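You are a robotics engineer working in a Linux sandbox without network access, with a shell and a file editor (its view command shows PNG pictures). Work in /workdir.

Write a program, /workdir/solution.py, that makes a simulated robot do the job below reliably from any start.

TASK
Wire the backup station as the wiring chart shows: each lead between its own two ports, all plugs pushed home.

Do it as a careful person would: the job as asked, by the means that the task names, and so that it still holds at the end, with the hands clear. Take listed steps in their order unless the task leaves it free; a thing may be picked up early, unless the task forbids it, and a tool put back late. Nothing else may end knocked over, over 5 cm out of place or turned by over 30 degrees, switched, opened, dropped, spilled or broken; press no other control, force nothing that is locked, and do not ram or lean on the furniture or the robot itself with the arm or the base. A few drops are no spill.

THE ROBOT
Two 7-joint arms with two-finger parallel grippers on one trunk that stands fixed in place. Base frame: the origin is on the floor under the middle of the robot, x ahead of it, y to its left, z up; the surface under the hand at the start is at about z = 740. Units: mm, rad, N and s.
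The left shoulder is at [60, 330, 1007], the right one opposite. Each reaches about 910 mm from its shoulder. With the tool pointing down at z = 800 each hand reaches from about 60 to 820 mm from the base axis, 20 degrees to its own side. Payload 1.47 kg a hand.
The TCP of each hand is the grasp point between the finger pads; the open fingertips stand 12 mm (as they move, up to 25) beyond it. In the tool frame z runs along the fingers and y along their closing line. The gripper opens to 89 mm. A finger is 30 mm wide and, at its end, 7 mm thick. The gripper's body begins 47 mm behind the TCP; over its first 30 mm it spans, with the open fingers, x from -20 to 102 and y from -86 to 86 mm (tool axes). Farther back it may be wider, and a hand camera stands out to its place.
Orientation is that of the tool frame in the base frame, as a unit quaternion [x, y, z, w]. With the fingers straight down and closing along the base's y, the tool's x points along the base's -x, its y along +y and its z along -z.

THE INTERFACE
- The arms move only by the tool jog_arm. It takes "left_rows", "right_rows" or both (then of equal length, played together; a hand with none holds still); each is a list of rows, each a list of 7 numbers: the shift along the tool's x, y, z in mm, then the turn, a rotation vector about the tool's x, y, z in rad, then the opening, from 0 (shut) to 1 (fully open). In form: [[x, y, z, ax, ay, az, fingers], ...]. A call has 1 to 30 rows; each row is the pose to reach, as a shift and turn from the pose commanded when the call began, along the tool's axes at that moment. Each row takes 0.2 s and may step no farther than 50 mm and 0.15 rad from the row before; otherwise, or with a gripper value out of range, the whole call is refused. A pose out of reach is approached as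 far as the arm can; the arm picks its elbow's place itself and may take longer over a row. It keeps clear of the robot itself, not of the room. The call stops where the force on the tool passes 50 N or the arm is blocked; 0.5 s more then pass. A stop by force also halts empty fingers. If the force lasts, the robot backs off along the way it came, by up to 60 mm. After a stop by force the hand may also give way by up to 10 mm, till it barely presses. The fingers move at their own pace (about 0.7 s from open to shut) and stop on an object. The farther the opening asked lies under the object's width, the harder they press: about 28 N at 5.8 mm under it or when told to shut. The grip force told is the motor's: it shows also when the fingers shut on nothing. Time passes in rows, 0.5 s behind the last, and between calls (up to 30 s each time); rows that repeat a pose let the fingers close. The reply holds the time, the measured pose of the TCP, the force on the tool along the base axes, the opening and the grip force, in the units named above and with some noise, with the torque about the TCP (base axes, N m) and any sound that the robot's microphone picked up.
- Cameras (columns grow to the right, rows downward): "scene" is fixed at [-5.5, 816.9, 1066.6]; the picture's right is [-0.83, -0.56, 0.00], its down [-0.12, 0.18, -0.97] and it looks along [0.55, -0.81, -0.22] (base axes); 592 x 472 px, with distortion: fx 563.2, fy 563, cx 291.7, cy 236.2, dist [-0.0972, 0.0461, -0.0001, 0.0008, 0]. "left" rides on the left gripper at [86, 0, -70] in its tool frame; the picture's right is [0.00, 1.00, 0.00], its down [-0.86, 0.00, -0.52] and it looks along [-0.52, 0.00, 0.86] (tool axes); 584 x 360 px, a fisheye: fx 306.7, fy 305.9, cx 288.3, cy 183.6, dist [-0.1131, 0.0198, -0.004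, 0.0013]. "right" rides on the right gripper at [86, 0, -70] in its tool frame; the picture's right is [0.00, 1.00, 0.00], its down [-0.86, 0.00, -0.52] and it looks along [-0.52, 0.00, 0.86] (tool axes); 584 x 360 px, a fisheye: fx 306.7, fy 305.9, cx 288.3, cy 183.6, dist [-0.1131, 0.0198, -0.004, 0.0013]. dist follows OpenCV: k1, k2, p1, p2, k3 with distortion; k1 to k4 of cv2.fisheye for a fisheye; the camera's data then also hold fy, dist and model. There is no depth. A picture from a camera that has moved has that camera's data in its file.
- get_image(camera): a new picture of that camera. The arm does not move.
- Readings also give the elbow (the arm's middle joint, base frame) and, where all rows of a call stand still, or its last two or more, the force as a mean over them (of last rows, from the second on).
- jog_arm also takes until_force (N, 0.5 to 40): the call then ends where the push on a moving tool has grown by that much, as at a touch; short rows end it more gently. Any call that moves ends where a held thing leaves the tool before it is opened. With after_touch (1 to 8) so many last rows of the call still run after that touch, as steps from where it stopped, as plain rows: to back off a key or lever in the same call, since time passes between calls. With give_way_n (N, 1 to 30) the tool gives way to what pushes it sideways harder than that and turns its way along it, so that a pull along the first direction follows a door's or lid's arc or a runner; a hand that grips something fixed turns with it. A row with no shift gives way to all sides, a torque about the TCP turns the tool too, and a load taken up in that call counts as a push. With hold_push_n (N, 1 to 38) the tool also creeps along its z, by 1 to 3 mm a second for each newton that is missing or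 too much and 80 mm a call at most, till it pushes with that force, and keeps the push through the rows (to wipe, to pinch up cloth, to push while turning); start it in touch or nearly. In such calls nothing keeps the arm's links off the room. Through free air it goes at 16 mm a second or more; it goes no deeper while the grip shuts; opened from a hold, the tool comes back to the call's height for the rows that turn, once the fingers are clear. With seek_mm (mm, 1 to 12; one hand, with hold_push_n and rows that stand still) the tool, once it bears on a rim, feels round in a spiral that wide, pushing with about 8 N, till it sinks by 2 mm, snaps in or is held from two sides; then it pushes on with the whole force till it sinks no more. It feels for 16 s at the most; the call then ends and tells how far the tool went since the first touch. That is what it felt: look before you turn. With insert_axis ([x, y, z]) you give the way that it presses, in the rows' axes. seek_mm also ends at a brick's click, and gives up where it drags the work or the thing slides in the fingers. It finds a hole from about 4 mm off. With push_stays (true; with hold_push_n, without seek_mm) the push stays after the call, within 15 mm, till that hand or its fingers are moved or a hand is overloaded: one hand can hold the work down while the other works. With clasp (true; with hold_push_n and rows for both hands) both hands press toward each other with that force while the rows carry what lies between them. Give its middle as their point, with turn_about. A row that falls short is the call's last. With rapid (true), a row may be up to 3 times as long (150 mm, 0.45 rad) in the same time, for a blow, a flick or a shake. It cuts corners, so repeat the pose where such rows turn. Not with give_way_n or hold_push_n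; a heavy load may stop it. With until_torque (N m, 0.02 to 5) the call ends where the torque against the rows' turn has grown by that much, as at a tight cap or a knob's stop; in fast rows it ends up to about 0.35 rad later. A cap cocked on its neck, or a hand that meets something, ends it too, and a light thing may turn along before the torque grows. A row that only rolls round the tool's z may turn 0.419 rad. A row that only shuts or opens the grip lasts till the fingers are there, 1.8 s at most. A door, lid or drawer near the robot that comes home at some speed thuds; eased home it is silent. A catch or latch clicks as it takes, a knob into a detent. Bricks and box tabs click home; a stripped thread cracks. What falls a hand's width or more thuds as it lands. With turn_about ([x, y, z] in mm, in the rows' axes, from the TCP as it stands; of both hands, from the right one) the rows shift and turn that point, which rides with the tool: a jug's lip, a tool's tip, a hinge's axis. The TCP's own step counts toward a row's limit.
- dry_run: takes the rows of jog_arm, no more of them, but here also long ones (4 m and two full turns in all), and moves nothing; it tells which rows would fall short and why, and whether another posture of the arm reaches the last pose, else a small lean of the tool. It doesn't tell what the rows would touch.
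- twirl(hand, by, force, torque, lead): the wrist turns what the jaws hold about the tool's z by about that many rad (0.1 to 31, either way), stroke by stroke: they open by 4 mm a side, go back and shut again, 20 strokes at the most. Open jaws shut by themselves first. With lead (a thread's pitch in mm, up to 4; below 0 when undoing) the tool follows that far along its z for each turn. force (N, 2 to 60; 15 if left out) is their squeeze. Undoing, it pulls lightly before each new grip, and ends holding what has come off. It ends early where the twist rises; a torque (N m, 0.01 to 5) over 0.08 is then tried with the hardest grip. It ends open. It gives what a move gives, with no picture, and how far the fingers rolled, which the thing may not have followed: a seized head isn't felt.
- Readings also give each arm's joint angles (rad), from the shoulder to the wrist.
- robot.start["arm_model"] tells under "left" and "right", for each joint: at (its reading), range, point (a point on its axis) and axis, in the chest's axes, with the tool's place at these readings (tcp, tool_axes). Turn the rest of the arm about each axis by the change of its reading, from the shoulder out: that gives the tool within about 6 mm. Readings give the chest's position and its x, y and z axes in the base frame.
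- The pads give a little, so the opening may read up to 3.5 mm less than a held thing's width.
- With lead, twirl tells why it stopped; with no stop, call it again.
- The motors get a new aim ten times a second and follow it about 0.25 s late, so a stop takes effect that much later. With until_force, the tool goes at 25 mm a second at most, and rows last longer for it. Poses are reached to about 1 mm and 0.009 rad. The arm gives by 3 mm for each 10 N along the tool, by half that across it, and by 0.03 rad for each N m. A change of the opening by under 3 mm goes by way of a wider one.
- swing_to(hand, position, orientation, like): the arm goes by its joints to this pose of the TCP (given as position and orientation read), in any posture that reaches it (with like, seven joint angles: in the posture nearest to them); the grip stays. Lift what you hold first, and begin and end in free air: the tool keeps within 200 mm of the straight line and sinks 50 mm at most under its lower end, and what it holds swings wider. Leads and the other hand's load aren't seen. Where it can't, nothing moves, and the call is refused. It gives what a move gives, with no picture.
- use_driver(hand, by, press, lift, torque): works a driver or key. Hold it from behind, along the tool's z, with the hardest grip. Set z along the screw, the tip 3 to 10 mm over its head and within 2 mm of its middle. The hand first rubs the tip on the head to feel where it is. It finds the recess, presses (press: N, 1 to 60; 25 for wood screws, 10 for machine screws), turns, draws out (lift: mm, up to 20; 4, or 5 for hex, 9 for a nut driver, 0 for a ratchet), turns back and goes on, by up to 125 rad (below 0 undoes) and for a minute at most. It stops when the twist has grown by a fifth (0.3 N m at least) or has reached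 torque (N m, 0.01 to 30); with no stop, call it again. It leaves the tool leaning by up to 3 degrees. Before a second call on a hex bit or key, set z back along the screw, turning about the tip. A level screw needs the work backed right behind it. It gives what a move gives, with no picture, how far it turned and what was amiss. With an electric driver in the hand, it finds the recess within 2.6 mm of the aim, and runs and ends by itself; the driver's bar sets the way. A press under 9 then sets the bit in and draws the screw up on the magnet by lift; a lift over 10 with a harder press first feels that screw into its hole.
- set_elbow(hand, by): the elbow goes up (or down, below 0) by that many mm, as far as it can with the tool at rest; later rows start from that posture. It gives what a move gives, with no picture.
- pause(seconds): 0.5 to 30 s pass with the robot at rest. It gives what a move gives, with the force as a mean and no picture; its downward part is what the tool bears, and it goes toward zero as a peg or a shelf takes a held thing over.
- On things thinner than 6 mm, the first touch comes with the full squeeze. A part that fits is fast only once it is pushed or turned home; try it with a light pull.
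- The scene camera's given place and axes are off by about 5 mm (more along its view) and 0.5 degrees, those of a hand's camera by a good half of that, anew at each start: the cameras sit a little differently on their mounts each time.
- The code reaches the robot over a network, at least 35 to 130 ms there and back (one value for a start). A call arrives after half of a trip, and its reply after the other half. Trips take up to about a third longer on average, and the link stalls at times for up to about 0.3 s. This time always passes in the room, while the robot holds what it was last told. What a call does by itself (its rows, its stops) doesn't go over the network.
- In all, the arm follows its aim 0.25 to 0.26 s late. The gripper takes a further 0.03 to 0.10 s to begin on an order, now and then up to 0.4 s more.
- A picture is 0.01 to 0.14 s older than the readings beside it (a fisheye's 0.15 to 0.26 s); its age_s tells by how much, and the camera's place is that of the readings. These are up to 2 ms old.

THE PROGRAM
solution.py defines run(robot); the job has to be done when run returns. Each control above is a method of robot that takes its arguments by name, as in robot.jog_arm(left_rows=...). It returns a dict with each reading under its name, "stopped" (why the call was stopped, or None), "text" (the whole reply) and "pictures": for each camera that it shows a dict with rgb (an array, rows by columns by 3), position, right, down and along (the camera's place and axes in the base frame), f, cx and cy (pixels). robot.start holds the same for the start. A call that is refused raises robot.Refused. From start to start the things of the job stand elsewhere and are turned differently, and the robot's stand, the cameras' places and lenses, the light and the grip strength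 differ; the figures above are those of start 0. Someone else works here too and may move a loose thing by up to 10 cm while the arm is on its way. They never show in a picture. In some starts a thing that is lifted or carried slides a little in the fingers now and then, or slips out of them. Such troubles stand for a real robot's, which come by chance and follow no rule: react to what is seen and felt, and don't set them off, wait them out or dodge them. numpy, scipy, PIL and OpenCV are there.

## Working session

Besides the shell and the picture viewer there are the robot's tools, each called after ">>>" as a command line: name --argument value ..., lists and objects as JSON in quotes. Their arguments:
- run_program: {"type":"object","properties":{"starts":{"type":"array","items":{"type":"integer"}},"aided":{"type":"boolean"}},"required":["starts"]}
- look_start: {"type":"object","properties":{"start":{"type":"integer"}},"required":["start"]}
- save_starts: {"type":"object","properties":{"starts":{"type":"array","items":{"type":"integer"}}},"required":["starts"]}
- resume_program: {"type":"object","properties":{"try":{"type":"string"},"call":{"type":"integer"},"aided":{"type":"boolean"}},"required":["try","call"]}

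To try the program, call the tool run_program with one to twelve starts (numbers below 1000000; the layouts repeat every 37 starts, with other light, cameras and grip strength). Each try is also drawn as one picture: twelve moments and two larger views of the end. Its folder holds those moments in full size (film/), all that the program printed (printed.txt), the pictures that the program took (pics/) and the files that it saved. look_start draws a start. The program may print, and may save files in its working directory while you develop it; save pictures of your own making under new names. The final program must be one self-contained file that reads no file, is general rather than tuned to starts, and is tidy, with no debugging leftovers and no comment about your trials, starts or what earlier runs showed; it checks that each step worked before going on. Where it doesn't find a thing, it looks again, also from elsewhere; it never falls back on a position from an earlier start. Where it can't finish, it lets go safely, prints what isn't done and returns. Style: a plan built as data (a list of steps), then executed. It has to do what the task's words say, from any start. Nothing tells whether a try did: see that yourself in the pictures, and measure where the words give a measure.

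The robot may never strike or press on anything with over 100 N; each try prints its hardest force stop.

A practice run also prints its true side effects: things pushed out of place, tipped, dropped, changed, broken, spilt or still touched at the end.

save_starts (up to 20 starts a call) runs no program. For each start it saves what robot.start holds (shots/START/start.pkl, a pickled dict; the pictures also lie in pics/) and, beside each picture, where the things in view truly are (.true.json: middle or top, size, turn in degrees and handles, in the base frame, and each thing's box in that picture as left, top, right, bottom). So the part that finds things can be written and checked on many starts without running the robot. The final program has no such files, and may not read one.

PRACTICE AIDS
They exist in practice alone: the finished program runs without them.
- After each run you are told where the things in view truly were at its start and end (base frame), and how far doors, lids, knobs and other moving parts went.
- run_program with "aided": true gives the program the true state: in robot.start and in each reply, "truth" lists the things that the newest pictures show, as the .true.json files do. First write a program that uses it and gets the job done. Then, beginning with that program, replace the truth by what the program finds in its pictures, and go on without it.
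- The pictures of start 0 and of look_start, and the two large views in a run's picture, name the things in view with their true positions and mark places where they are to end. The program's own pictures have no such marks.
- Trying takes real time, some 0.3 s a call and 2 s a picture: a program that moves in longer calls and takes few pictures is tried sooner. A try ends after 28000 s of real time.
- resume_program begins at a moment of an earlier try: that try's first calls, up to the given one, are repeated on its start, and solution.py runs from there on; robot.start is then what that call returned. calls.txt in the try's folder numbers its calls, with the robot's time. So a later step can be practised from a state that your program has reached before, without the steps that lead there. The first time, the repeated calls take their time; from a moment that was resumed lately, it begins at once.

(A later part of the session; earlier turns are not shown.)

View /workdir/v/a.png

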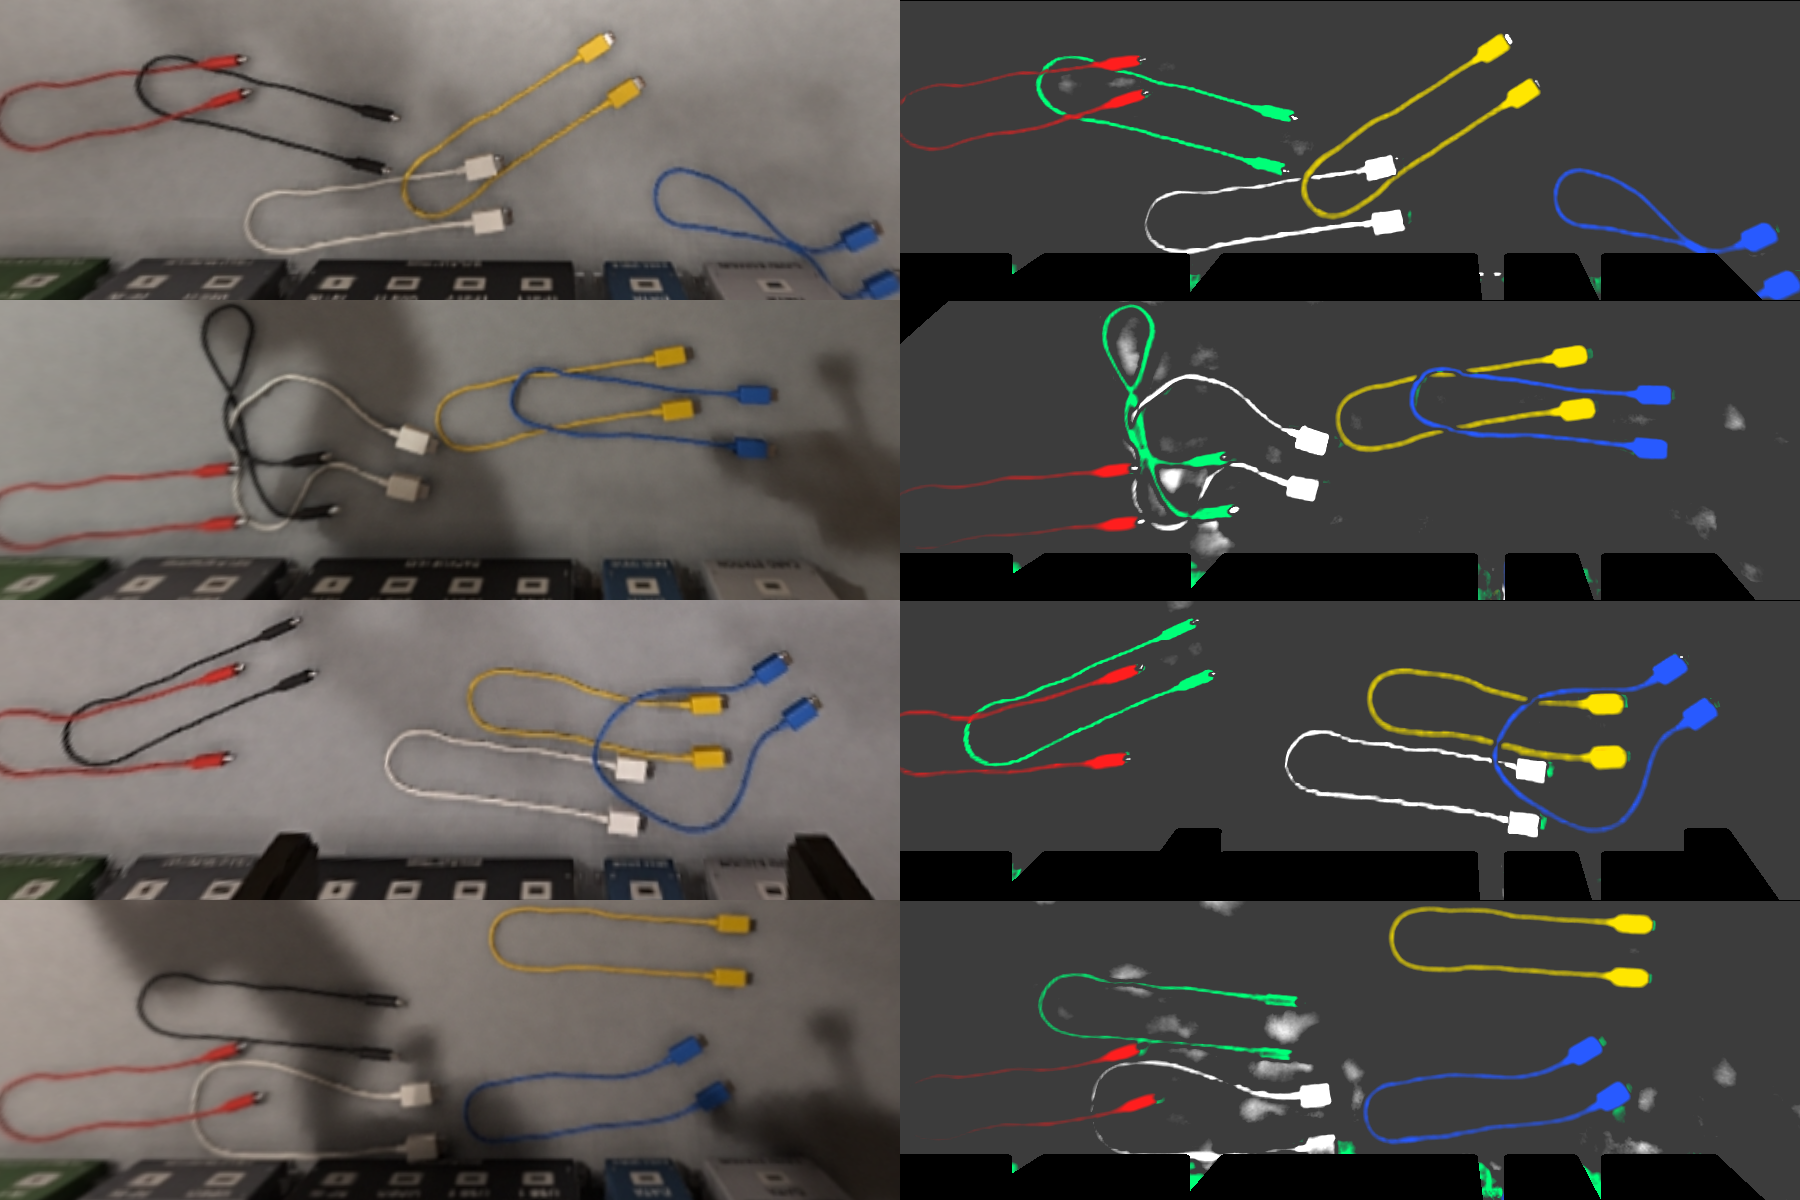

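```bash
cd /workdir; ls; ls runs; cat src/a_model.py
```

```text
boxes.py
cal.pkl
chk.py
core.py
ev.py
fing.py
geo.py
kin.py
m.py
mont.py
mot.py
pics
rowfind.py
rows.pkl
runs
shots
solution.py
src
start0
v
003_start0
004_start0
005_start0
005_start1
005_start15
"""Wires the backup station as its chart shows.

All work is done in the station's frame: x runs into the devices from the plane of their ports, y along the row
to the left, z up from the table. Lengths are in mm, angles in degrees unless a name says otherwise.
"""
import itertools
import re
from collections import namedtuple

import cv2
import numpy as np
from scipy.ndimage import map_coordinates
from scipy.spatial.transform import Rotation

# ---------------------------------------------------------------- the station and its leads

Kind = namedtuple('Kind', 'width height length tip tip_width tip_height round')
USB = Kind(17, 11, 30, 8, 12, 4.6, False)
VIDEO = Kind(21, 11, 30, 8, 14, 4.6, False)
DC = Kind(12, 12, 32, 7.5, 5.5, 5.5, True)
SLEEVE = 11  # length of the sleeve between a plug's body and its cable
LEADS = {'red': DC, 'black': DC, 'white': VIDEO, 'yellow': USB, 'blue': USB}

Port = namedtuple('Port', 'name y kind')
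PORTS = [
    Port('card station DATA', 376, USB), Port('desk drive DATA', 257, USB),
    Port('hub USB 1', 154, USB), Port('hub USB 2', 92, USB),
    Port('hub VIDEO', 30, VIDEO), Port('hub DC IN', -32, DC),
    Port('monitor VIDEO', -141, VIDEO), Port('monitor DC IN', -210, DC),
    Port('power station 19 V', -315, DC), Port('power station 12 V', -377, DC),
]
PORT_HEIGHT = 36

# Boxes as (x from, x to, y from, y to, height): devices, screen, handle, back rail.
FIXTURES = [
    (0, 114, 321, 433, 93), (0, 114, 223, 291, 133), (0, 114, -65, 189, 83), (0, 114, -247, -103, 71),
    (25, 70, -247, -103, 153), (0, 114, -409, -283, 121), (40, 62, -397, -295, 151), (110, 137, -468, 468, 36),
]
WALL_X = 165
TABLE = (-260, 160, -635, 635)
TABLE_Z = 740  # about; the first touch tells it better

# ---------------------------------------------------------------- the hand

FULL_OPENING = 89
EYE = np.array([86., 0, -70])
EYE_AXES = np.array([[0, 1, 0], [-0.8552, 0, -0.5183], [-0.5183, 0, 0.8552]])
FINGERS_DOWN = np.diag([-1., 1, -1])
UP = np.array([0, 0, 1.])


def heading(yaw):
    return np.array([np.cos(np.radians(yaw)), np.sin(np.radians(yaw)), 0])


def wrap(angle):
    return (angle + 180) % 360 - 180


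def corners(*spans):
    return np.array(list(itertools.product(*spans)), float)


def finger_length(opening):
    """How far the fingertips stand beyond the TCP."""
    return float(np.interp(opening, [0, 20, 40, 60, 75, 89], [24.6, 24.8, 23.8, 20.8, 17, 12]))


def finger_boxes(opening):
    """Corners of the pads, fingers and knuckles in the tool's frame."""
    half, end = opening / 2, finger_length(opening)
    parts = [(7.5, end, end - 18), (14, end - 16, end - 48), (26, end - 42, end - 62), (42, end - 60, end - 85)]
    return [corners((-15, 15), (side * half, side * (half + thick)), (z0, z1))
            for side in (-1, 1) for thick, z0, z1 in parts]
```

```bash
cd /workdir; cat src/b_vision.py
```

```text
# ---------------------------------------------------------------- pictures

class Frame:
    """The station's frame as it stands in the robot's base frame."""

    def __init__(self, origin=(0, 0, TABLE_Z), yaw=0.):
        self.origin, self.yaw = np.array(origin, float), yaw
        self.axes = Rotation.from_euler('z', yaw, degrees=True).as_matrix()

    def point(self, base_point):
        return (np.asarray(base_point, float) - self.origin) @ self.axes

    def to_base(self, point):
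        return self.origin + self.axes @ point


class Picture:
    """A camera's picture with its lens and place in a frame."""

    def __init__(self, data, frame, mount_shift=(0, 0, 0), opening=FULL_OPENING):
        self.rgb, self.opening = data['rgb'], opening
        left, _, right = np.linalg.svd([data['right'], data['down'], data['along']])
        self.axes = left @ right @ frame.axes
        self.tool_axes = self.axes.T @ EYE_AXES
        self.tcp = frame.point(data['position']) - self.tool_axes @ EYE
        self.eye = frame.point(data['position']) + np.asarray(mount_shift) @ self.axes
        self.focus = np.array([data['f'], data.get('fy', data['f'])])
        self.centre = np.array([data['cx'], data['cy']])
        self.dist = np.array(data['dist'], float)
        self.fisheye = data['model'] == 'fisheye'

    def _bend(self, angle):
        return np.polyval([*self.dist[3::-1], 1], angle * angle)

    def pixels(self, points):
        """Where points appear in a hand camera's picture."""
        seen = (points - self.eye) @ self.axes.T
        off_axis = np.hypot(seen[..., 0], seen[..., 1]) + 1e-9
        angle = np.arctan2(off_axis, seen[..., 2])
        return self.centre + self.focus * seen[..., :2] * (angle * self._bend(angle) / off_axis)[..., None]

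    def ray(self, pixel):
        flat = (np.asarray(pixel, float) - self.centre) / self.focus
        if not self.fisheye:
            flat = cv2.undistortPoints(flat.reshape(1, 1, 2), np.eye(3), self.dist).ravel()
            return np.append(flat, 1) @ self.axes
        angle = radius = np.linalg.norm(flat) + 1e-9
        for _ in range(15):
            angle = radius / self._bend(angle)
        return np.append(flat * np.sin(angle) / radius, np.cos(angle)) @ self.axes

    def onto_plane(self, points, z):
        """Where points appear to lie on a level plane, as seen from the camera."""
        sight = points - self.eye
        return self.eye[:2] + sight[:, :2] * ((z - self.eye[2]) / np.minimum(sight[:, 2], -5))[:, None]

    def sample(self, points):
        """The colours at a grid of points, and which of the points the picture covers."""
        at = self.pixels(points).astype(np.float32)
        rows, columns = self.rgb.shape[:2]
        covered = ((at > 1) & (at < [columns - 2, rows - 2])).all(-1)
        covered &= np.linalg.norm((at - self.centre) / self.focus, axis=-1) < 0.92
        return cv2.remap(self.rgb.astype(np.float32), at[..., 0], at[..., 1], cv2.INTER_LINEAR), covered


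def find_mount_shift(picture):
    """How far a hand camera sits off its nominal place, from the outline of the open fingers."""
    half = picture.opening / 2
    outline = [((15, half + 2.5, 11.4), (15, half + 6, 11.4), (0, 0, 1), 6),
               ((11, half, 12.1), (-12, half, 12.1), (0, -1, 0), 12),
               ((-15, half, 7), (-15, half, -24), (0, -1, 0), 14),
               ((15, half + 7.2, 10), (15, half + 7.2, -3), (0, 1, 0), 10)]
    points, normals = [], []
    for side, (first, last, outward, count) in itertools.product((-1, 1), outline):
        to_frame = picture.tool_axes * [1, side, 1]
        edge = picture.tcp + np.linspace(first, last, count) @ to_frame.T
        at = picture.pixels(edge)
        normal = (at[-1] - at[0])[::-1] * [1, -1] / np.linalg.norm(at[-1] - at[0])
        normal *= np.sign(normal @ (picture.pixels(edge[0] + to_frame @ outward) - at[0]))
        points.append(edge)
        normals += [normal] * count
    points, normals = np.vstack(points), np.array(normals)
    bright = cv2.GaussianBlur(picture.rgb.max(2).astype(np.float32), (0, 0), 0.8)
    best = np.zeros(3)
    for step, reach, gap in ((1, 11, 2), (0.4, 4, 1.2), (0.15, 4, 1)):
        shifts = best + corners(*[np.arange(-reach, reach + 1) * step] * 3)
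        at = picture.pixels(points - (shifts @ picture.axes)[:, None])
        outer, inner = (map_coordinates(bright, (at + s * normals).T[::-1], order=1, mode='nearest')
                        for s in (gap, -gap))
        best = shifts[(np.sign(outer - inner) * np.sqrt(abs(outer - inner))).mean(0).argmax()]
    return best


def find_bezels(picture):
    """Places of the light plates with a dark hole in their middle, taken to be at the ports' height."""
    grey = cv2.resize(picture.rgb.min(2), None, fx=2, fy=2, interpolation=cv2.INTER_CUBIC)
    found = []
    for level in (30, 40, 52, 65, 80, 100, 120, 145, 170):
        outlines, tree = cv2.findContours((grey > level).astype(np.uint8), cv2.RETR_CCOMP, cv2.CHAIN_APPROX_NONE)
        for index, outline in enumerate(outlines):
            parent = tree[0][index][3]
            if parent < 0 or len(outline) < 8:
                continue
            hole, plate = cv2.moments(outline), cv2.moments(outlines[parent])
            if hole['m00'] < 5 or not 0.03 < hole['m00'] / plate['m00'] < 0.35:
                continue
            hole_at, plate_at = (np.array([m['m10'], m['m01']]) / m['m00'] for m in (hole, plate))
            if (np.linalg.norm(hole_at - plate_at) > 0.15 * np.sqrt(plate['m00'])
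                    or plate['m00'] < 0.85 * cv2.contourArea(cv2.convexHull(outlines[parent]))):
                continue
            ray = picture.ray(plate_at / 2 - 0.25)
            if ray[2] > -0.1:
                continue
            sight = ray * (PORT_HEIGHT - picture.eye[2]) / ray[2]
            place = (picture.eye + sight)[:2]
            area = plate['m00'] / 4 * (sight @ sight) / picture.focus.prod()
            if 100 < area < 700 and all(np.linalg.norm(place - other) > 8 for other in found):
                found.append(place)
    return found


def fit_row(places):
    """Fits the row of ports to bezel places: its middle, its yaw, and how many of the ports were seen."""
    places = np.array(places).reshape(-1, 2)
    offsets = np.array([port.y for port in PORTS])
    spans = offsets[:, None] - offsets
    best_score, best_gaps = 0, None
    for first, second in itertools.permutations(places, 2):
        span = np.linalg.norm(first - second)
        if span < 90 or first[1] < second[1]:
            continue
        for index in np.nonzero(abs(spans - span) < 8)[0]:
            row = first + (offsets - offsets[index])[:, None] * (first - second) / span
            gaps = np.linalg.norm(row[:, None] - places, axis=2)
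            score = np.maximum(0, 1 - (gaps.min(1) / 12) ** 2).sum()
            if score > best_score:
                best_score, best_gaps = score, gaps
    if best_gaps is None:
        return None, None, 0
    ports, seen = np.nonzero(best_gaps < 12)
    along = np.polyfit(offsets[ports], places[seen], 1)[0]
    along /= np.linalg.norm(along)
    middle = np.median(places[seen] - offsets[ports, None] * along, axis=0)
    return middle, np.degrees(np.arctan2(-along[0], along[1])), len(set(ports))


def ramp(value, low, high):
    return np.clip((value - low) / (high - low), 0, 1)


def colour_maps(relative):
    """How much each pixel looks like each lead, from its colour relative to a neutral background."""
    red, green, blue = np.moveaxis(relative, -1, 0)
    most, least = relative.max(-1), relative.min(-1)
    scale = np.maximum(most, 0.45)
    neutral = 1 - ramp((most - least) / scale, 0.25, 0.45)
    return {
        'blue': ramp((blue - red) / scale, 0.2, 0.55),
        'yellow': ramp((np.minimum(red, green) - blue) / scale, 0.17, 0.5),
        'red': ramp((red - np.maximum(green, blue)) / scale, 0.25, 0.6),
        'white': ramp(least, 1.08, 1.32) * neutral,
        'black': (1 - ramp(most, 0.38, 0.66)) * neutral,
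    }


def plug_parts(kind, on_edge=False):
    """Corner points of a plug's body and of its sleeve; x runs to its tip from the middle of the body."""
    width, height = (kind.height, kind.width) if on_edge else (kind.width, kind.height)
    turn = np.radians(np.arange(22.5, 360, 45))
    ring = np.c_[np.cos(turn), np.sin(turn)]
    section = ring * width * 0.53 if kind.round else corners((-width / 2, width / 2), (-height / 2, height / 2))
    rear = -kind.length / 2
    body = np.array([(x, *point) for x in (rear, -rear) for point in section])
    sleeve = np.array([(x, *point) for x, radius in ((rear, 3.8), (rear - SLEEVE - 5, 2.4)) for point in ring * radius])
    return body, sleeve


class Plug(namedtuple('Plug', 'colour at yaw on_edge score')):
    """A loose plug: the middle of its body, and the way its tip points."""

    @property
    def kind(self):
        return LEADS[self.colour]

    @property
    def axes(self):
        return np.column_stack([heading(self.yaw), heading(self.yaw + 90), UP])

    @property
    def width(self):
        return self.kind.height if self.on_edge else self.kind.width

    @property
    def height(self):
        return self.kind.width if self.on_edge else self.kind.height


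class TopView:
    """The table as seen from above, made from one hand picture; rows run along x and columns along y."""

    PLANE = 6

    def __init__(self, picture, window=TABLE, step=1.):
        self.picture, self.step = picture, step
        self.corner = np.array([window[0], window[2]], float)
        x, y = np.meshgrid(np.arange(window[0], window[1], step), np.arange(window[2], window[3], step),
                           indexing='ij')
        self.rgb, covered = picture.sample(np.dstack([x, y, np.full_like(x, self.PLANE)]))
        hidden = np.zeros(x.shape, np.uint8)
        for x0, x1, y0, y1, height in FIXTURES:
            self.draw(hidden, corners((x0, x1), (y0, y1), (0, height)))
        for box in finger_boxes(picture.opening):
            self.draw(hidden, picture.tcp + box @ picture.tool_axes.T)
        near = np.hypot(x - picture.eye[0], y - picture.eye[1]) < 1.7 * picture.eye[2]
        on_table = (x > TABLE[0]) & (x < TABLE[1]) & (y > TABLE[2]) & (y < TABLE[3])
        self.valid = covered & near & on_table & (cv2.dilate(hidden, self.disc(3)) == 0)
        maps = colour_maps(self.rgb / self._table_colour())
        self.maps = {colour: (value * self.valid).astype(np.float32) for colour, value in maps.items()}

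    def disc(self, radius):
        size = 2 * int(round(radius / self.step)) + 1
        return cv2.getStructuringElement(cv2.MORPH_ELLIPSE, (size, size))

    def draw(self, image, points, corner=None):
        """Fills the outline that a convex solid has in this view."""
        cells = (self.picture.onto_plane(points, self.PLANE) - (self.corner if corner is None else corner)) / self.step
        cv2.fillConvexPoly(image, cv2.convexHull(np.round(cells[:, ::-1] * 8).astype(np.int32)), 1, shift=3)

    def _table_colour(self):
        """The colour of the bare table at each place, with its light and shade."""
        stride = int(round(4 / self.step))
        small, valid = self.rgb[::stride, ::stride], self.valid[::stride, ::stride]
        if not valid.any():
            return np.ones(3)
        relative = small / np.median(small[valid], axis=0)
        bare = (valid & (relative.min(-1) > 0.75 * relative.max(-1))).astype(np.float32)[..., None]
        filler = (cv2.GaussianBlur(small * bare, (0, 0), 4) + 1e-3 * np.median(small[valid], axis=0)) / (
            cv2.GaussianBlur(bare, (0, 0), 4)[..., None] + 1e-3)
        smooth = cv2.medianBlur(np.where(bare > 0, small, filler).astype(np.uint8), 13)
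        smooth = cv2.GaussianBlur(smooth.astype(np.float32), (0, 0), 0.7)
        rows, columns = np.indices(self.valid.shape, np.float32) / stride
        return np.maximum(cv2.remap(smooth, columns, rows, cv2.INTER_LINEAR, borderMode=cv2.BORDER_REPLICATE), 8)

    def others(self, colour):
        return np.max([value for name, value in self.maps.items() if name != colour], axis=0)

    def patch(self, image, at, reach):
        """A square cut-out round a place, zero beyond the view, and the place of its first cell."""
        cells = int(round(reach / self.step))
        first = np.round((at[:2] - self.corner) / self.step) - cells
        cut = cv2.warpAffine(image, np.array([[1, 0, -first[1]], [0, 1, -first[0]]]), (2 * cells + 1,) * 2)
        return cut, self.corner + first * self.step

    def _match(self, evidence, plug, slack):
        """The best place within some slack for a plug of a given yaw, by its outline."""
        cut, corner = self.patch(evidence, plug.at, 42 + slack)
        margin = int(round(slack / self.step))
        shape = np.subtract(cut.shape, 2 * margin)
        body, sleeve = np.zeros((2, *shape), np.uint8)
        for image, points in zip((body, sleeve), plug_parts(plug.kind, plug.on_edge)):
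            self.draw(image, plug.at + points @ plug.axes.T, corner + margin * self.step)
        inside = body | sleeve
        rim = cv2.dilate(body, self.disc(5)) & ~inside & 1
        core = cv2.erode(body, self.disc(3))
        template = (inside - 0.6 * core + 0.5 * (sleeve > body) - rim).astype(np.float32)
        scores = cv2.matchTemplate(cut, template, cv2.TM_CCORR) / abs(template).sum()
        best = np.unravel_index(scores.argmax(), scores.shape)
        shift = np.append(np.subtract(best, margin) * self.step, 0)
        return plug._replace(at=plug.at + shift, score=float(scores[best]))

    def plugs(self, colour):
        """The loose plugs of one colour, the clearest first."""
        own, kind = self.maps[colour], LEADS[colour]
        evidence = (own - (1 - own) * (1 - 0.8 * self.others(colour)) * self.valid).astype(np.float32)
        mass = cv2.GaussianBlur(own, (0, 0), 4.5 / self.step)
        peaks = np.argwhere((mass == cv2.dilate(mass, self.disc(8))) & (mass > 0.5))
        seeds, found = [], []
        for cell in sorted(peaks, key=lambda cell: -mass[tuple(cell)]):
            seed = self.corner + cell * self.step
            if len(seeds) == 6 or any(np.linalg.norm(seed - other) < 9 for other in seeds):
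                continue
            seeds.append(seed)
            tries = []
            for on_edge in (False,) if kind.round else (False, True):
                plug = Plug(colour, np.append(seed, (kind.width if on_edge else kind.height) / 2), 0, on_edge, 0)
                for span, stride, slack in ((180, 15, 12), (12, 4, 4), (3, 1, 2)):
                    plug = max((self._match(evidence, plug._replace(yaw=wrap(plug.yaw + turn)), slack)
                                for turn in np.arange(-span, span + 1, stride)), key=lambda p: p.score)
                tries.append(plug._replace(score=plug.score - 0.04 * on_edge))
            found.append(max(tries, key=lambda p: p.score))
        kept = []
        for plug in sorted(found, key=lambda p: -p.score):
            if plug.score > 0.3 and all(np.linalg.norm(plug.at - other.at) > 12 for other in kept):
                kept.append(plug)
        return kept
```

```bash
cd /workdir; cat mot.py kin.py geo.py m.py; echo ------; cat solution.py | tail -n +60 | head -120
```

```text
import numpy as np, cv2
from scipy.spatial.transform import Rotation as Rot
DOWN=np.array([[-1.,0,0],[0,1,0],[0,0,-1]])
def ori(yaw,pitch=0.,roll=0.):
    return Rot.from_euler('ZXY',[yaw,roll,-pitch],degrees=True).as_matrix()@DOWN
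def uvec(y): return np.array([np.cos(np.radians(y)),np.sin(np.radians(y)),0])
class Arm:
    def __init__(s,robot,h):
        s.r=robot;s.h=h;s.last=robot.start;s.open=float(np.clip(robot.start[h+'_grip_width']/89,0,1));s.ang=np.zeros(3)
    def pose(s):
        return np.array(s.last[s.h+'_position'],float),Rot.from_quat(s.last[s.h+'_orientation']).as_matrix()
    def jog(s,rows,**k):
        s.last=s.r.jog_arm(**{s.h+'_rows':[list(map(float,r)) for r in rows]},**k); return s.last
    def go(s,p,ang=None,op=None,step=40,turn=8,**k):
        if op is not None: s.open=op
        p=np.array(p,float);ang=s.ang if ang is None else np.array(ang,float)
        pa=s.pose()[0];aa=s.ang
        n=int(max(1,np.ceil(np.linalg.norm(p-pa)/step),np.ceil(np.linalg.norm(ang-aa)/turn)))
        for i0 in range(0,n,20):
            p0,R0=s.pose()
            s.jog([[*(R0.T@(pa+(p-pa)*i/n-p0)),*Rot.from_matrix(R0.T@ori(*(aa+(ang-aa)*i/n))).as_rotvec(),s.open] for i in range(i0+1,min(n,i0+20)+1)],**k)
        s.ang=ang
        return s.last
def show(tag,A):
    r=A.last;h=A.h
    print(tag,'t',r['clock'],'p',r[h+'_position'],'F',r[h+'_contact_force'],'w',r[h+'_grip_width'],'q',r[h+'_joint angles'],'el',r[h+'_elbow'])
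    for l in r['text'].split('\n'):
        if not l.startswith(('left_','right_','chest','clock')) and 'joints allow' not in l: print('    >',l[:200])
def truth(r,name):
    T=r.get('truth')
    for t in (T['things'] if isinstance(T,dict) else T):
        if name in t['name']: print('   truth',{k:v for k,v in t.items() if k in('centre','yaw','tilt','foot_top_z','size')})
import numpy as np
from geo import start
from scipy.spatial.transform import Rotation as Rot
from mot import ori
class Kin:
    def __init__(s,st,h):
        m=st['arm_model'][h]; s.at=np.array(m['at']); s.rng=np.array(m['range'])
        C=np.array(st['chest axes']).T; c=np.array(st['chest position'])
        s.pt=np.array(m['point'])@C.T+c; s.ax=np.array(m['axis'])@C.T; s.ax/=np.linalg.norm(s.ax,axis=1)[:,None]
        s.tcp=C@np.array(m['tcp'])+c; s.R=C@np.array(m['tool_axes']).T
    def fk(s,q):
        R=np.eye(3);t=np.zeros(3);pts=[];axs=[]
        for i in range(7):
            pts.append(R@s.pt[i]+t);axs.append(R@s.ax[i])
            Ri=Rot.from_rotvec(s.ax[i]*(q[i]-s.at[i])).as_matrix()
            t=t+R@(s.pt[i]-Ri@s.pt[i]);R=R@Ri
        return R@s.tcp+t,R@s.R,np.array(pts),np.array(axs)
    def ik(s,p,R,q,it=60,lim=True):
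        q=np.array(q,float)
        for _ in range(it):
            p0,R0,pts,axs=s.fk(q)
            e=np.r_[(p-p0)/300,Rot.from_matrix(R@R0.T).as_rotvec()]
            if np.linalg.norm(e)<1e-3: return q,True
            J=np.vstack([np.cross(axs,p0-pts).T/300,axs.T])
            d=J.T@np.linalg.solve(J@J.T+1e-3*np.eye(6),e)
            q=q+d*min(1,0.4/np.abs(d).max())
            if lim: q=np.clip(q,s.rng[:,0],s.rng[:,1])
        return q,False
if __name__=='__main__':
    np.set_printoptions(precision=2,suppress=True,linewidth=150)
    st=start(0);K=Kin(st,'right')
    print(K.fk([2.026, -1.606, -1.452, 2.318, -1.571, 1.602, -3.065])[:3])
    rg=np.random.default_rng(0)
    for p,yaw in [((470,-155,750),90),((520,-200,775),0)]:
        sols=[]
        for i in range(300):
            q,ok=K.ik(np.array(p),ori(yaw),rg.uniform(K.rng[:,0],K.rng[:,1]))
            if ok: sols.append(np.r_[q,K.fk(q)[2][3]])
        sols=np.array(sols); sols=sols[sols[:,-1]>1150]
        print(p,yaw); print(sols[np.argsort(sols[:,6])][::3])
import numpy as np, cv2, json, pickle
from scipy.spatial.transform import Rotation as Rot
class Cam:
    def __init__(s,p):
        s.rgb=p.get('rgb'); s.o=np.array(p['position'],float)
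        R=np.array([p['right'],p['down'],p['along']],float)
        u,_,vt=np.linalg.svd(R); s.R=u@vt
        s.fx,s.fy,s.cx,s.cy=p['f'],p.get('fy',p['f']),p['cx'],p['cy']
        s.k=np.array(p['dist'],float); s.fish=p['model']=='fisheye'
        s.K=np.array([[s.fx,0,s.cx],[0,s.fy,s.cy],[0,0,1]])
    def proj(s,P):
        P=np.asarray(P,float); q=(P-s.o)@s.R.T
        x,y,z=q[...,0],q[...,1],q[...,2]
        if s.fish:
            r=np.hypot(x,y)+1e-12; t=np.arctan2(r,z); t2=t*t
            d=t*(1+t2*(s.k[0]+t2*(s.k[1]+t2*(s.k[2]+t2*s.k[3]))))/r
            return np.stack([s.cx+s.fx*d*x,s.cy+s.fy*d*y],-1)
        x=x/z;y=y/z;r2=x*x+y*y;k=s.k
        d=1+r2*(k[0]+r2*(k[1]+r2*k[4]))
        return np.stack([s.cx+s.fx*(x*d+2*k[2]*x*y+k[3]*(r2+2*x*x)),s.cy+s.fy*(y*d+k[2]*(r2+2*y*y)+2*k[3]*x*y)],-1)
    def ray(s,uv):
        uv=np.asarray(uv,float)
        if s.fish:
            x=(uv[...,0]-s.cx)/s.fx;y=(uv[...,1]-s.cy)/s.fy;d=np.hypot(x,y)+1e-12;t=d.copy()
            for _ in range(20):
                t2=t*t; t=d/(1+t2*(s.k[0]+t2*(s.k[1]+t2*(s.k[2]+t2*s.k[3]))))
            v=np.stack([np.sin(t)*x/d,np.sin(t)*y/d,np.cos(t)],-1)
        else:
            n=cv2.undistortPoints(uv.reshape(-1,1,2),s.K,s.k).reshape(uv.shape)
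            v=np.concatenate([n,np.ones(n.shape[:-1]+(1,))],-1); v/=np.linalg.norm(v,axis=-1,keepdims=True)
        return v@s.R
    def onz(s,uv,z):
        d=s.ray(uv); return s.o+d*((z-s.o[2])/d[...,2])[...,None]
    def plane(s,o,ax,ay,w,h,res,interp=cv2.INTER_CUBIC):
        u,v=np.meshgrid(np.arange(w)*res,np.arange(h)*res)
        P=np.asarray(o,float)+u[...,None]*np.asarray(ax,float)+v[...,None]*np.asarray(ay,float)
        m=s.proj(P).astype(np.float32)
        return cv2.remap(s.rgb,m[...,0],m[...,1],interp)
def loadpic(path):
    p=json.load(open(path[:-4]+'.json')); p['rgb']=cv2.imread(path)[:,:,::-1].copy(); return Cam(p)
def tri(cams,uvs):
    A=np.zeros((3,3));b=np.zeros(3)
    for c,uv in zip(cams,uvs):
        d=c.ray(np.array(uv,float)); M=np.eye(3)-np.outer(d,d);A+=M;b+=M@c.o
    return np.linalg.solve(A,b)
def save(n,im): cv2.imwrite(n,np.ascontiguousarray(im[:,:,::-1]) if im.ndim==3 else im)
def start(i): return pickle.load(open(f'/workdir/shots/{i}/start.pkl','rb'))
import cv2,glob,sys,numpy as np,os
d=sys.argv[1]; sel=sys.argv[2:] 
f=sorted(glob.glob(d+'/pics/*.png'))
f=[x for x in f if '/000_' not in x]
if sel: f=[x for x in f if any(os.path.basename(x).startswith(s) for s in sel)]
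ims=[]
for x in f:
    im=cv2.imread(x)
    if im.shape[0]!=360: im=im[100:460,:584].copy()
    cv2.putText(im,os.path.basename(x)[:-4],(3,16),0,0.55,(0,255,255),1); ims.append(im)
while len(ims)%3: ims.append(ims[0]*0)
cv2.imwrite('v/a.png',np.vstack([np.hstack(ims[i:i+3]) for i in range(0,len(ims),3)]))
------
        R.go([400,-200,980],[-279,0,0]);show('rolled',R)
        ax=insert(robot,R,(473,-155,746),-279,(549,-31,776),-360,'red plug')
        for i in range(8):
            R.jog([[*(-ax*0.8),0,0,0,0]]*3);show('pull',R)
        r=robot.get_image(camera='right');truth(r,'red plug')
    elif abs(x-387)<1.5:
        R.go([380,-400,1000]);L.last=R.last
        L.go([526,84,850],[0,0,0],0);show('over',L)
        robot.get_image(camera='left')
        L.go([524,84,785]);show('over',L)
        L.go([524,84,765],step=2,until_force=4);show('touch',L)
        p=L.pose()[0]
        L.jog([[0,0,0,0,0,0,0]]*2+[[i*5,0,0,0,0,0,0] for i in range(1,13)],hold_push_n=4);show('drag',L)
        L.go(L.pose()[0]+[0,0,70]);show('up',L)
        r=robot.get_image(camera='left');truth(r,'white plug')
    else:
        R.go([380,-400,1000]);L.last=R.last
        L.go([450,300,850],[90,8,0]);show('a',L)
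        for d in [0]*2+[0.4]*6+[-0.4]*6+[5,-5,5,-5]:
            L.jog([[0,0,d,0,0,0,1]]);print(d,L.last['left_position'],L.last['left_orientation'])
        for d in [0.4]*5+[-0.4]*5:
            L.jog([[0,d,0,0,0,0,1]]);print(d,L.last['left_position'],L.last['left_orientation'])
        ax=insert(robot,L,(508,78,745.5),87,(599,28,776),0,'white plug')
        for i in range(8):
            L.jog([[*(-ax*0.8),0,0,0,0]]*3);show('pull',L)
        r=robot.get_image(camera='left');truth(r,'white plug')
```

```bash
cd /workdir; sed -n 38,62p solution.py; cat ev.py; ls runs/005_start1 runs/005_start1/pics; cat shots/0/pics/*left*.true.json | head -c 3000
```

```text
    robot.get_image(camera=A.h)
    A.go(g+[0,0,8]);show('near',A)
    A.go(g+[0,0,1]);show('down',A)
    A.open=0
    A.jog([[0,0,0,0,0,0,0]]*2);show('shut',A)
    p,_=A.pose()
    A.go(p+[0,0,45]);show('lift',A)
    dz=p[2]-c[2]
    A.go(np.array(port)+[-70,0,dz],[pyaw,pitch,0],step=20,turn=6);show('pre',A)
    A.go(np.array(port)+[-70,0,dz]);show('pre',A)
    r=robot.get_image(camera=A.h);truth(r,name)
    A.go(np.array(port)+[-36,0,dz]);show('pre',A)
    A.go(np.array(port)+[-36,0,dz]);show('pre',A)
    ax=A.pose()[1].T@np.array([1.,0,0])
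    A.jog([[0,0,0,0,0,0,0]]*5,hold_push_n=20,seek_mm=4,insert_axis=list(map(float,ax)));show('seek',A)
    r=robot.get_image(camera=A.h);truth(r,name)
    return ax
def run(robot):
    L=Arm(robot,'left');R=Arm(robot,'right')
    x=robot.start['left_position'][0]
    if abs(x-426)<1.5:
        L.go([380,450,1000],[40,0,0]);R.last=L.last
        R.go([400,-200,980],[-279,0,0]);show('rolled',R)
        ax=insert(robot,R,(473,-155,746),-279,(549,-31,776),-360,'red plug')
        for i in range(8):
import core as C, numpy as np, json, pickle, time, sys
from geo import start, save
def true_plugs(things,F):
    out=[]
    for t in things:
        if 'plug' not in t['name']: continue
        col=t['name'].split()[0];c=F.point(t['centre']);yaw=t['yaw']+90-F.yaw
        lead=[x for x in things if x['name']==col+' lead']
        if lead:
            e=np.array([F.point(x) for x in lead[0]['corners']]);d=np.linalg.norm(e-c,axis=1);e=e[np.abs(d-22.5).argmin()]
            if (c-e)@C.heading(yaw)<0: yaw+=180
        out.append((col,c+C.heading(yaw)*1.7,C.wrap(yaw),t))
    return out
def paint(v):
    out=v.rgb*0+60*v.valid[...,None]
    for k,c in dict(blue=(40,90,255),yellow=(255,230,0),red=(255,30,30),white=(255,255,255),black=(0,255,120)).items():
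        out=out+v.maps[k][...,None]*(np.array(c)-out)
    return out.astype(np.uint8)
if __name__=='__main__':
    E=[];ims=[]
    for i in range(40):
        s=start(i);F=C.Frame();sh={h:C.find_mount_shift(C.Picture(s['pictures'][h],F,opening=s[h+'_grip_width'])) for h in('left','right')}
        P=sum([C.find_bezels(C.Picture(s['pictures'][h],F,sh.get(h,(0,0,0)))) for h in('left','right','scene')],[])
        o,yaw,n=C.fit_row(P);F=C.Frame((*o,740),yaw)
        for h in('left','right'):
            t0=time.time();pic=C.Picture(s['pictures'][h],F,sh[h]);v=C.TopView(pic)
            T=true_plugs(json.load(open(f'shots/{i}/pics/000_{h}.true.json'))['things'],F)
            if h=='left' and i in(11,16,19,26): ims.append(np.hstack([v.rgb.astype(np.uint8)[:300,250:1150],paint(v)[:300,250:1150]]))
            for col in C.LEADS:
                got=v.plugs(col);used=set()
                for c,p,y,t in T:
                    if c!=col: continue
                    k=[j for j,g in enumerate(got) if np.linalg.norm((g.at-p)[:2])<15];used|=set(k)
                    cell=np.round(p[:2]-v.corner).astype(int)
                    if not v.valid[max(0,cell[0]-15):cell[0]+15,cell[1]-25:cell[1]+25].all() or np.linalg.norm((p-pic.eye)[:2])>1.0*pic.eye[2]: continue
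                    if not k: print(i,h,col,'MISS',p.round());continue
                    g=got[k[0]];d=g.at-p;E.append((list(C.LEADS).index(col),d@C.heading(y),d@C.heading(y+90),C.wrap(g.yaw-y),g.score))
                    if abs(E[-1][3])>10 or g.on_edge or g.score<0.45: print(i,h,col,np.round(E[-1][1:],2),g.on_edge)
                for j,g in enumerate(got):
                    if j not in used and g.score>0.42: print(i,h,col,'FALSE',g.at.round(),round(g.score,2))
    print('time',time.time()-t0)
    E=np.array(E)
    for k,col in enumerate(C.LEADS):
        e=E[E[:,0]==k];print(col,len(e),np.median(e[:,1:],0).round(2),(np.percentile(np.abs(e[:,1:4]),90,axis=0)).round(2),np.percentile(e[:,4],[0,10]).round(2))
    save('v/a.png',np.vstack(ims))
runs/005_start1:
calls.txt
film
film.png
pics
printed.txt
solution.py

runs/005_start1/pics:
000_left.json
000_left.png
000_right.json
000_right.png
000_scene.json
000_scene.png
038_left.json
038_left.png
047_left.json
047_left.png
052_left.json
052_left.png
062_left.json
062_left.png
{"time_s": 0.0, "things": [{"name": "blue lead", "centre": [454.0, 259.0, 742.0], "corners": [[412.0, 371.0, 745.0], [444.0, 162.0, 742.0], [483.0, 163.0, 742.0], [465.0, 378.0, 745.0]], "top_z": 745.0, "box": [270, 79, 437, 144]}, {"name": "blue plug", "centre": [409.0, 393.0, 745.0], "size": [17.0, 11.0, 49.0], "yaw": 8.0, "tilt": 90, "foot_top_z": [740.0, 751.0], "box": [430, 80, 463, 101]}, {"name": "blue plug", "centre": [462.0, 400.0, 745.0], "size": [17.0, 11.0, 49.0], "yaw": 8.0, "tilt": 90, "foot_top_z": [740.0, 751.0], "box": [430, 117, 461, 135]}, {"name": "yellow lead", "centre": [383.0, 116.0, 743.0], "corners": [[326.0, 37.0, 742.0], [362.0, 24.0, 742.0], [449.0, 224.0, 745.0], [396.0, 217.0, 745.0]], "top_z": 746.0, "box": [153, 11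, 325, 118]}, {"name": "yellow plug", "centre": [393.0, 239.0, 745.0], "size": [17.0, 11.0, 49.0], "yaw": 8.0, "tilt": 90, "foot_top_z": [740.0, 751.0], "box": [319, 57, 360, 76]}, {"name": "yellow plug", "centre": [446.0, 247.0, 745.0], "size": [17.0, 11.0, 49.0], "yaw": 8.0, "tilt": 90, "foot_top_z": [740.0, 751.0], "box": [325, 99, 363, 116]}, {"name": "white lead", "centre": [473.0, -30.0, 742.0], "corners": [[418.0, 77.0, 745.0], [475.0, -126.0, 742.0], [516.0, -118.0, 742.0], [470.0, 90.0, 745.0]], "top_z": 745.0, "box": [93, 86, 221, 164]}, {"name": "white plug", "centre": [412.0, 98.0, 745.0], "size": [21.0, 11.0, 49.0], "yaw": 15.0, "tilt": 90, "foot_top_z": [740.0, 751.0], "box": [205, 70, 245, 95]}, {"name": "white plug", "centre": [465.0, 112.0, 745.0], "size": [21.0, 11.0, 49.0], "yaw": 15.0, "tilt": 90, "foot_top_z": [740.0, 751.0], "box": [218, 109, 257, 132]}, {"name": "red lead", "centre": [425.0, -289.0, 742.0], "corners": [[389.0, -378.0, 742.0], [433.0, -384.0, 742.0], [469.0, -177.0, 746.0], [416.0, -169.0, 746.0]], "top_z": 746.0, "box": [7, 84, 80, 149]}, {"name": "red plug", "centre": [419.0, -147.0, 746.0], "size": [12.0, 12.0, 50.0], "yaw": -9.0, "tilt": 90, "foot_top_z": [740.0, 752.0], "box": [68, 99, 91, 114]}, {"name": "red plug", "centre": [473.0, -155.0, 746.0], "size": [12.0, 12.0, 50.0], "yaw": -9.0, "tilt": 90, "foot_top_z": [740.0, 752.0], "box": [71, 132, 93, 144]}, {"name": "black lead", "centre": [312.0, -223.0, 742.0], "corners": [[264.0, -307.0, 742.0], [304.0, -320.0, 742.0], [370.0, -118.0, 746.0], [318.0, -103.0, 746.0]], "top_z": 746.0, "box": [6, -1, 109, 106]}, {"name": "black plug", "centre": [324.0, -81.0, 746.0], "size": [12.0, 12.0, 50.0], "yaw": -16.0, "tilt": 90, "foot_top_z": [740.0, 752.0], "box": [86, 30, 119, 52]},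 {"name": "black plug", "centre": [376.0, -96.0, 746.0], "size": [12.0, 12.0, 50.0], "yaw": -16.0, "tilt": 90, "foot_top_z": [740.0, 752.0], "box": [84, 65, 113, 86]}]}
```

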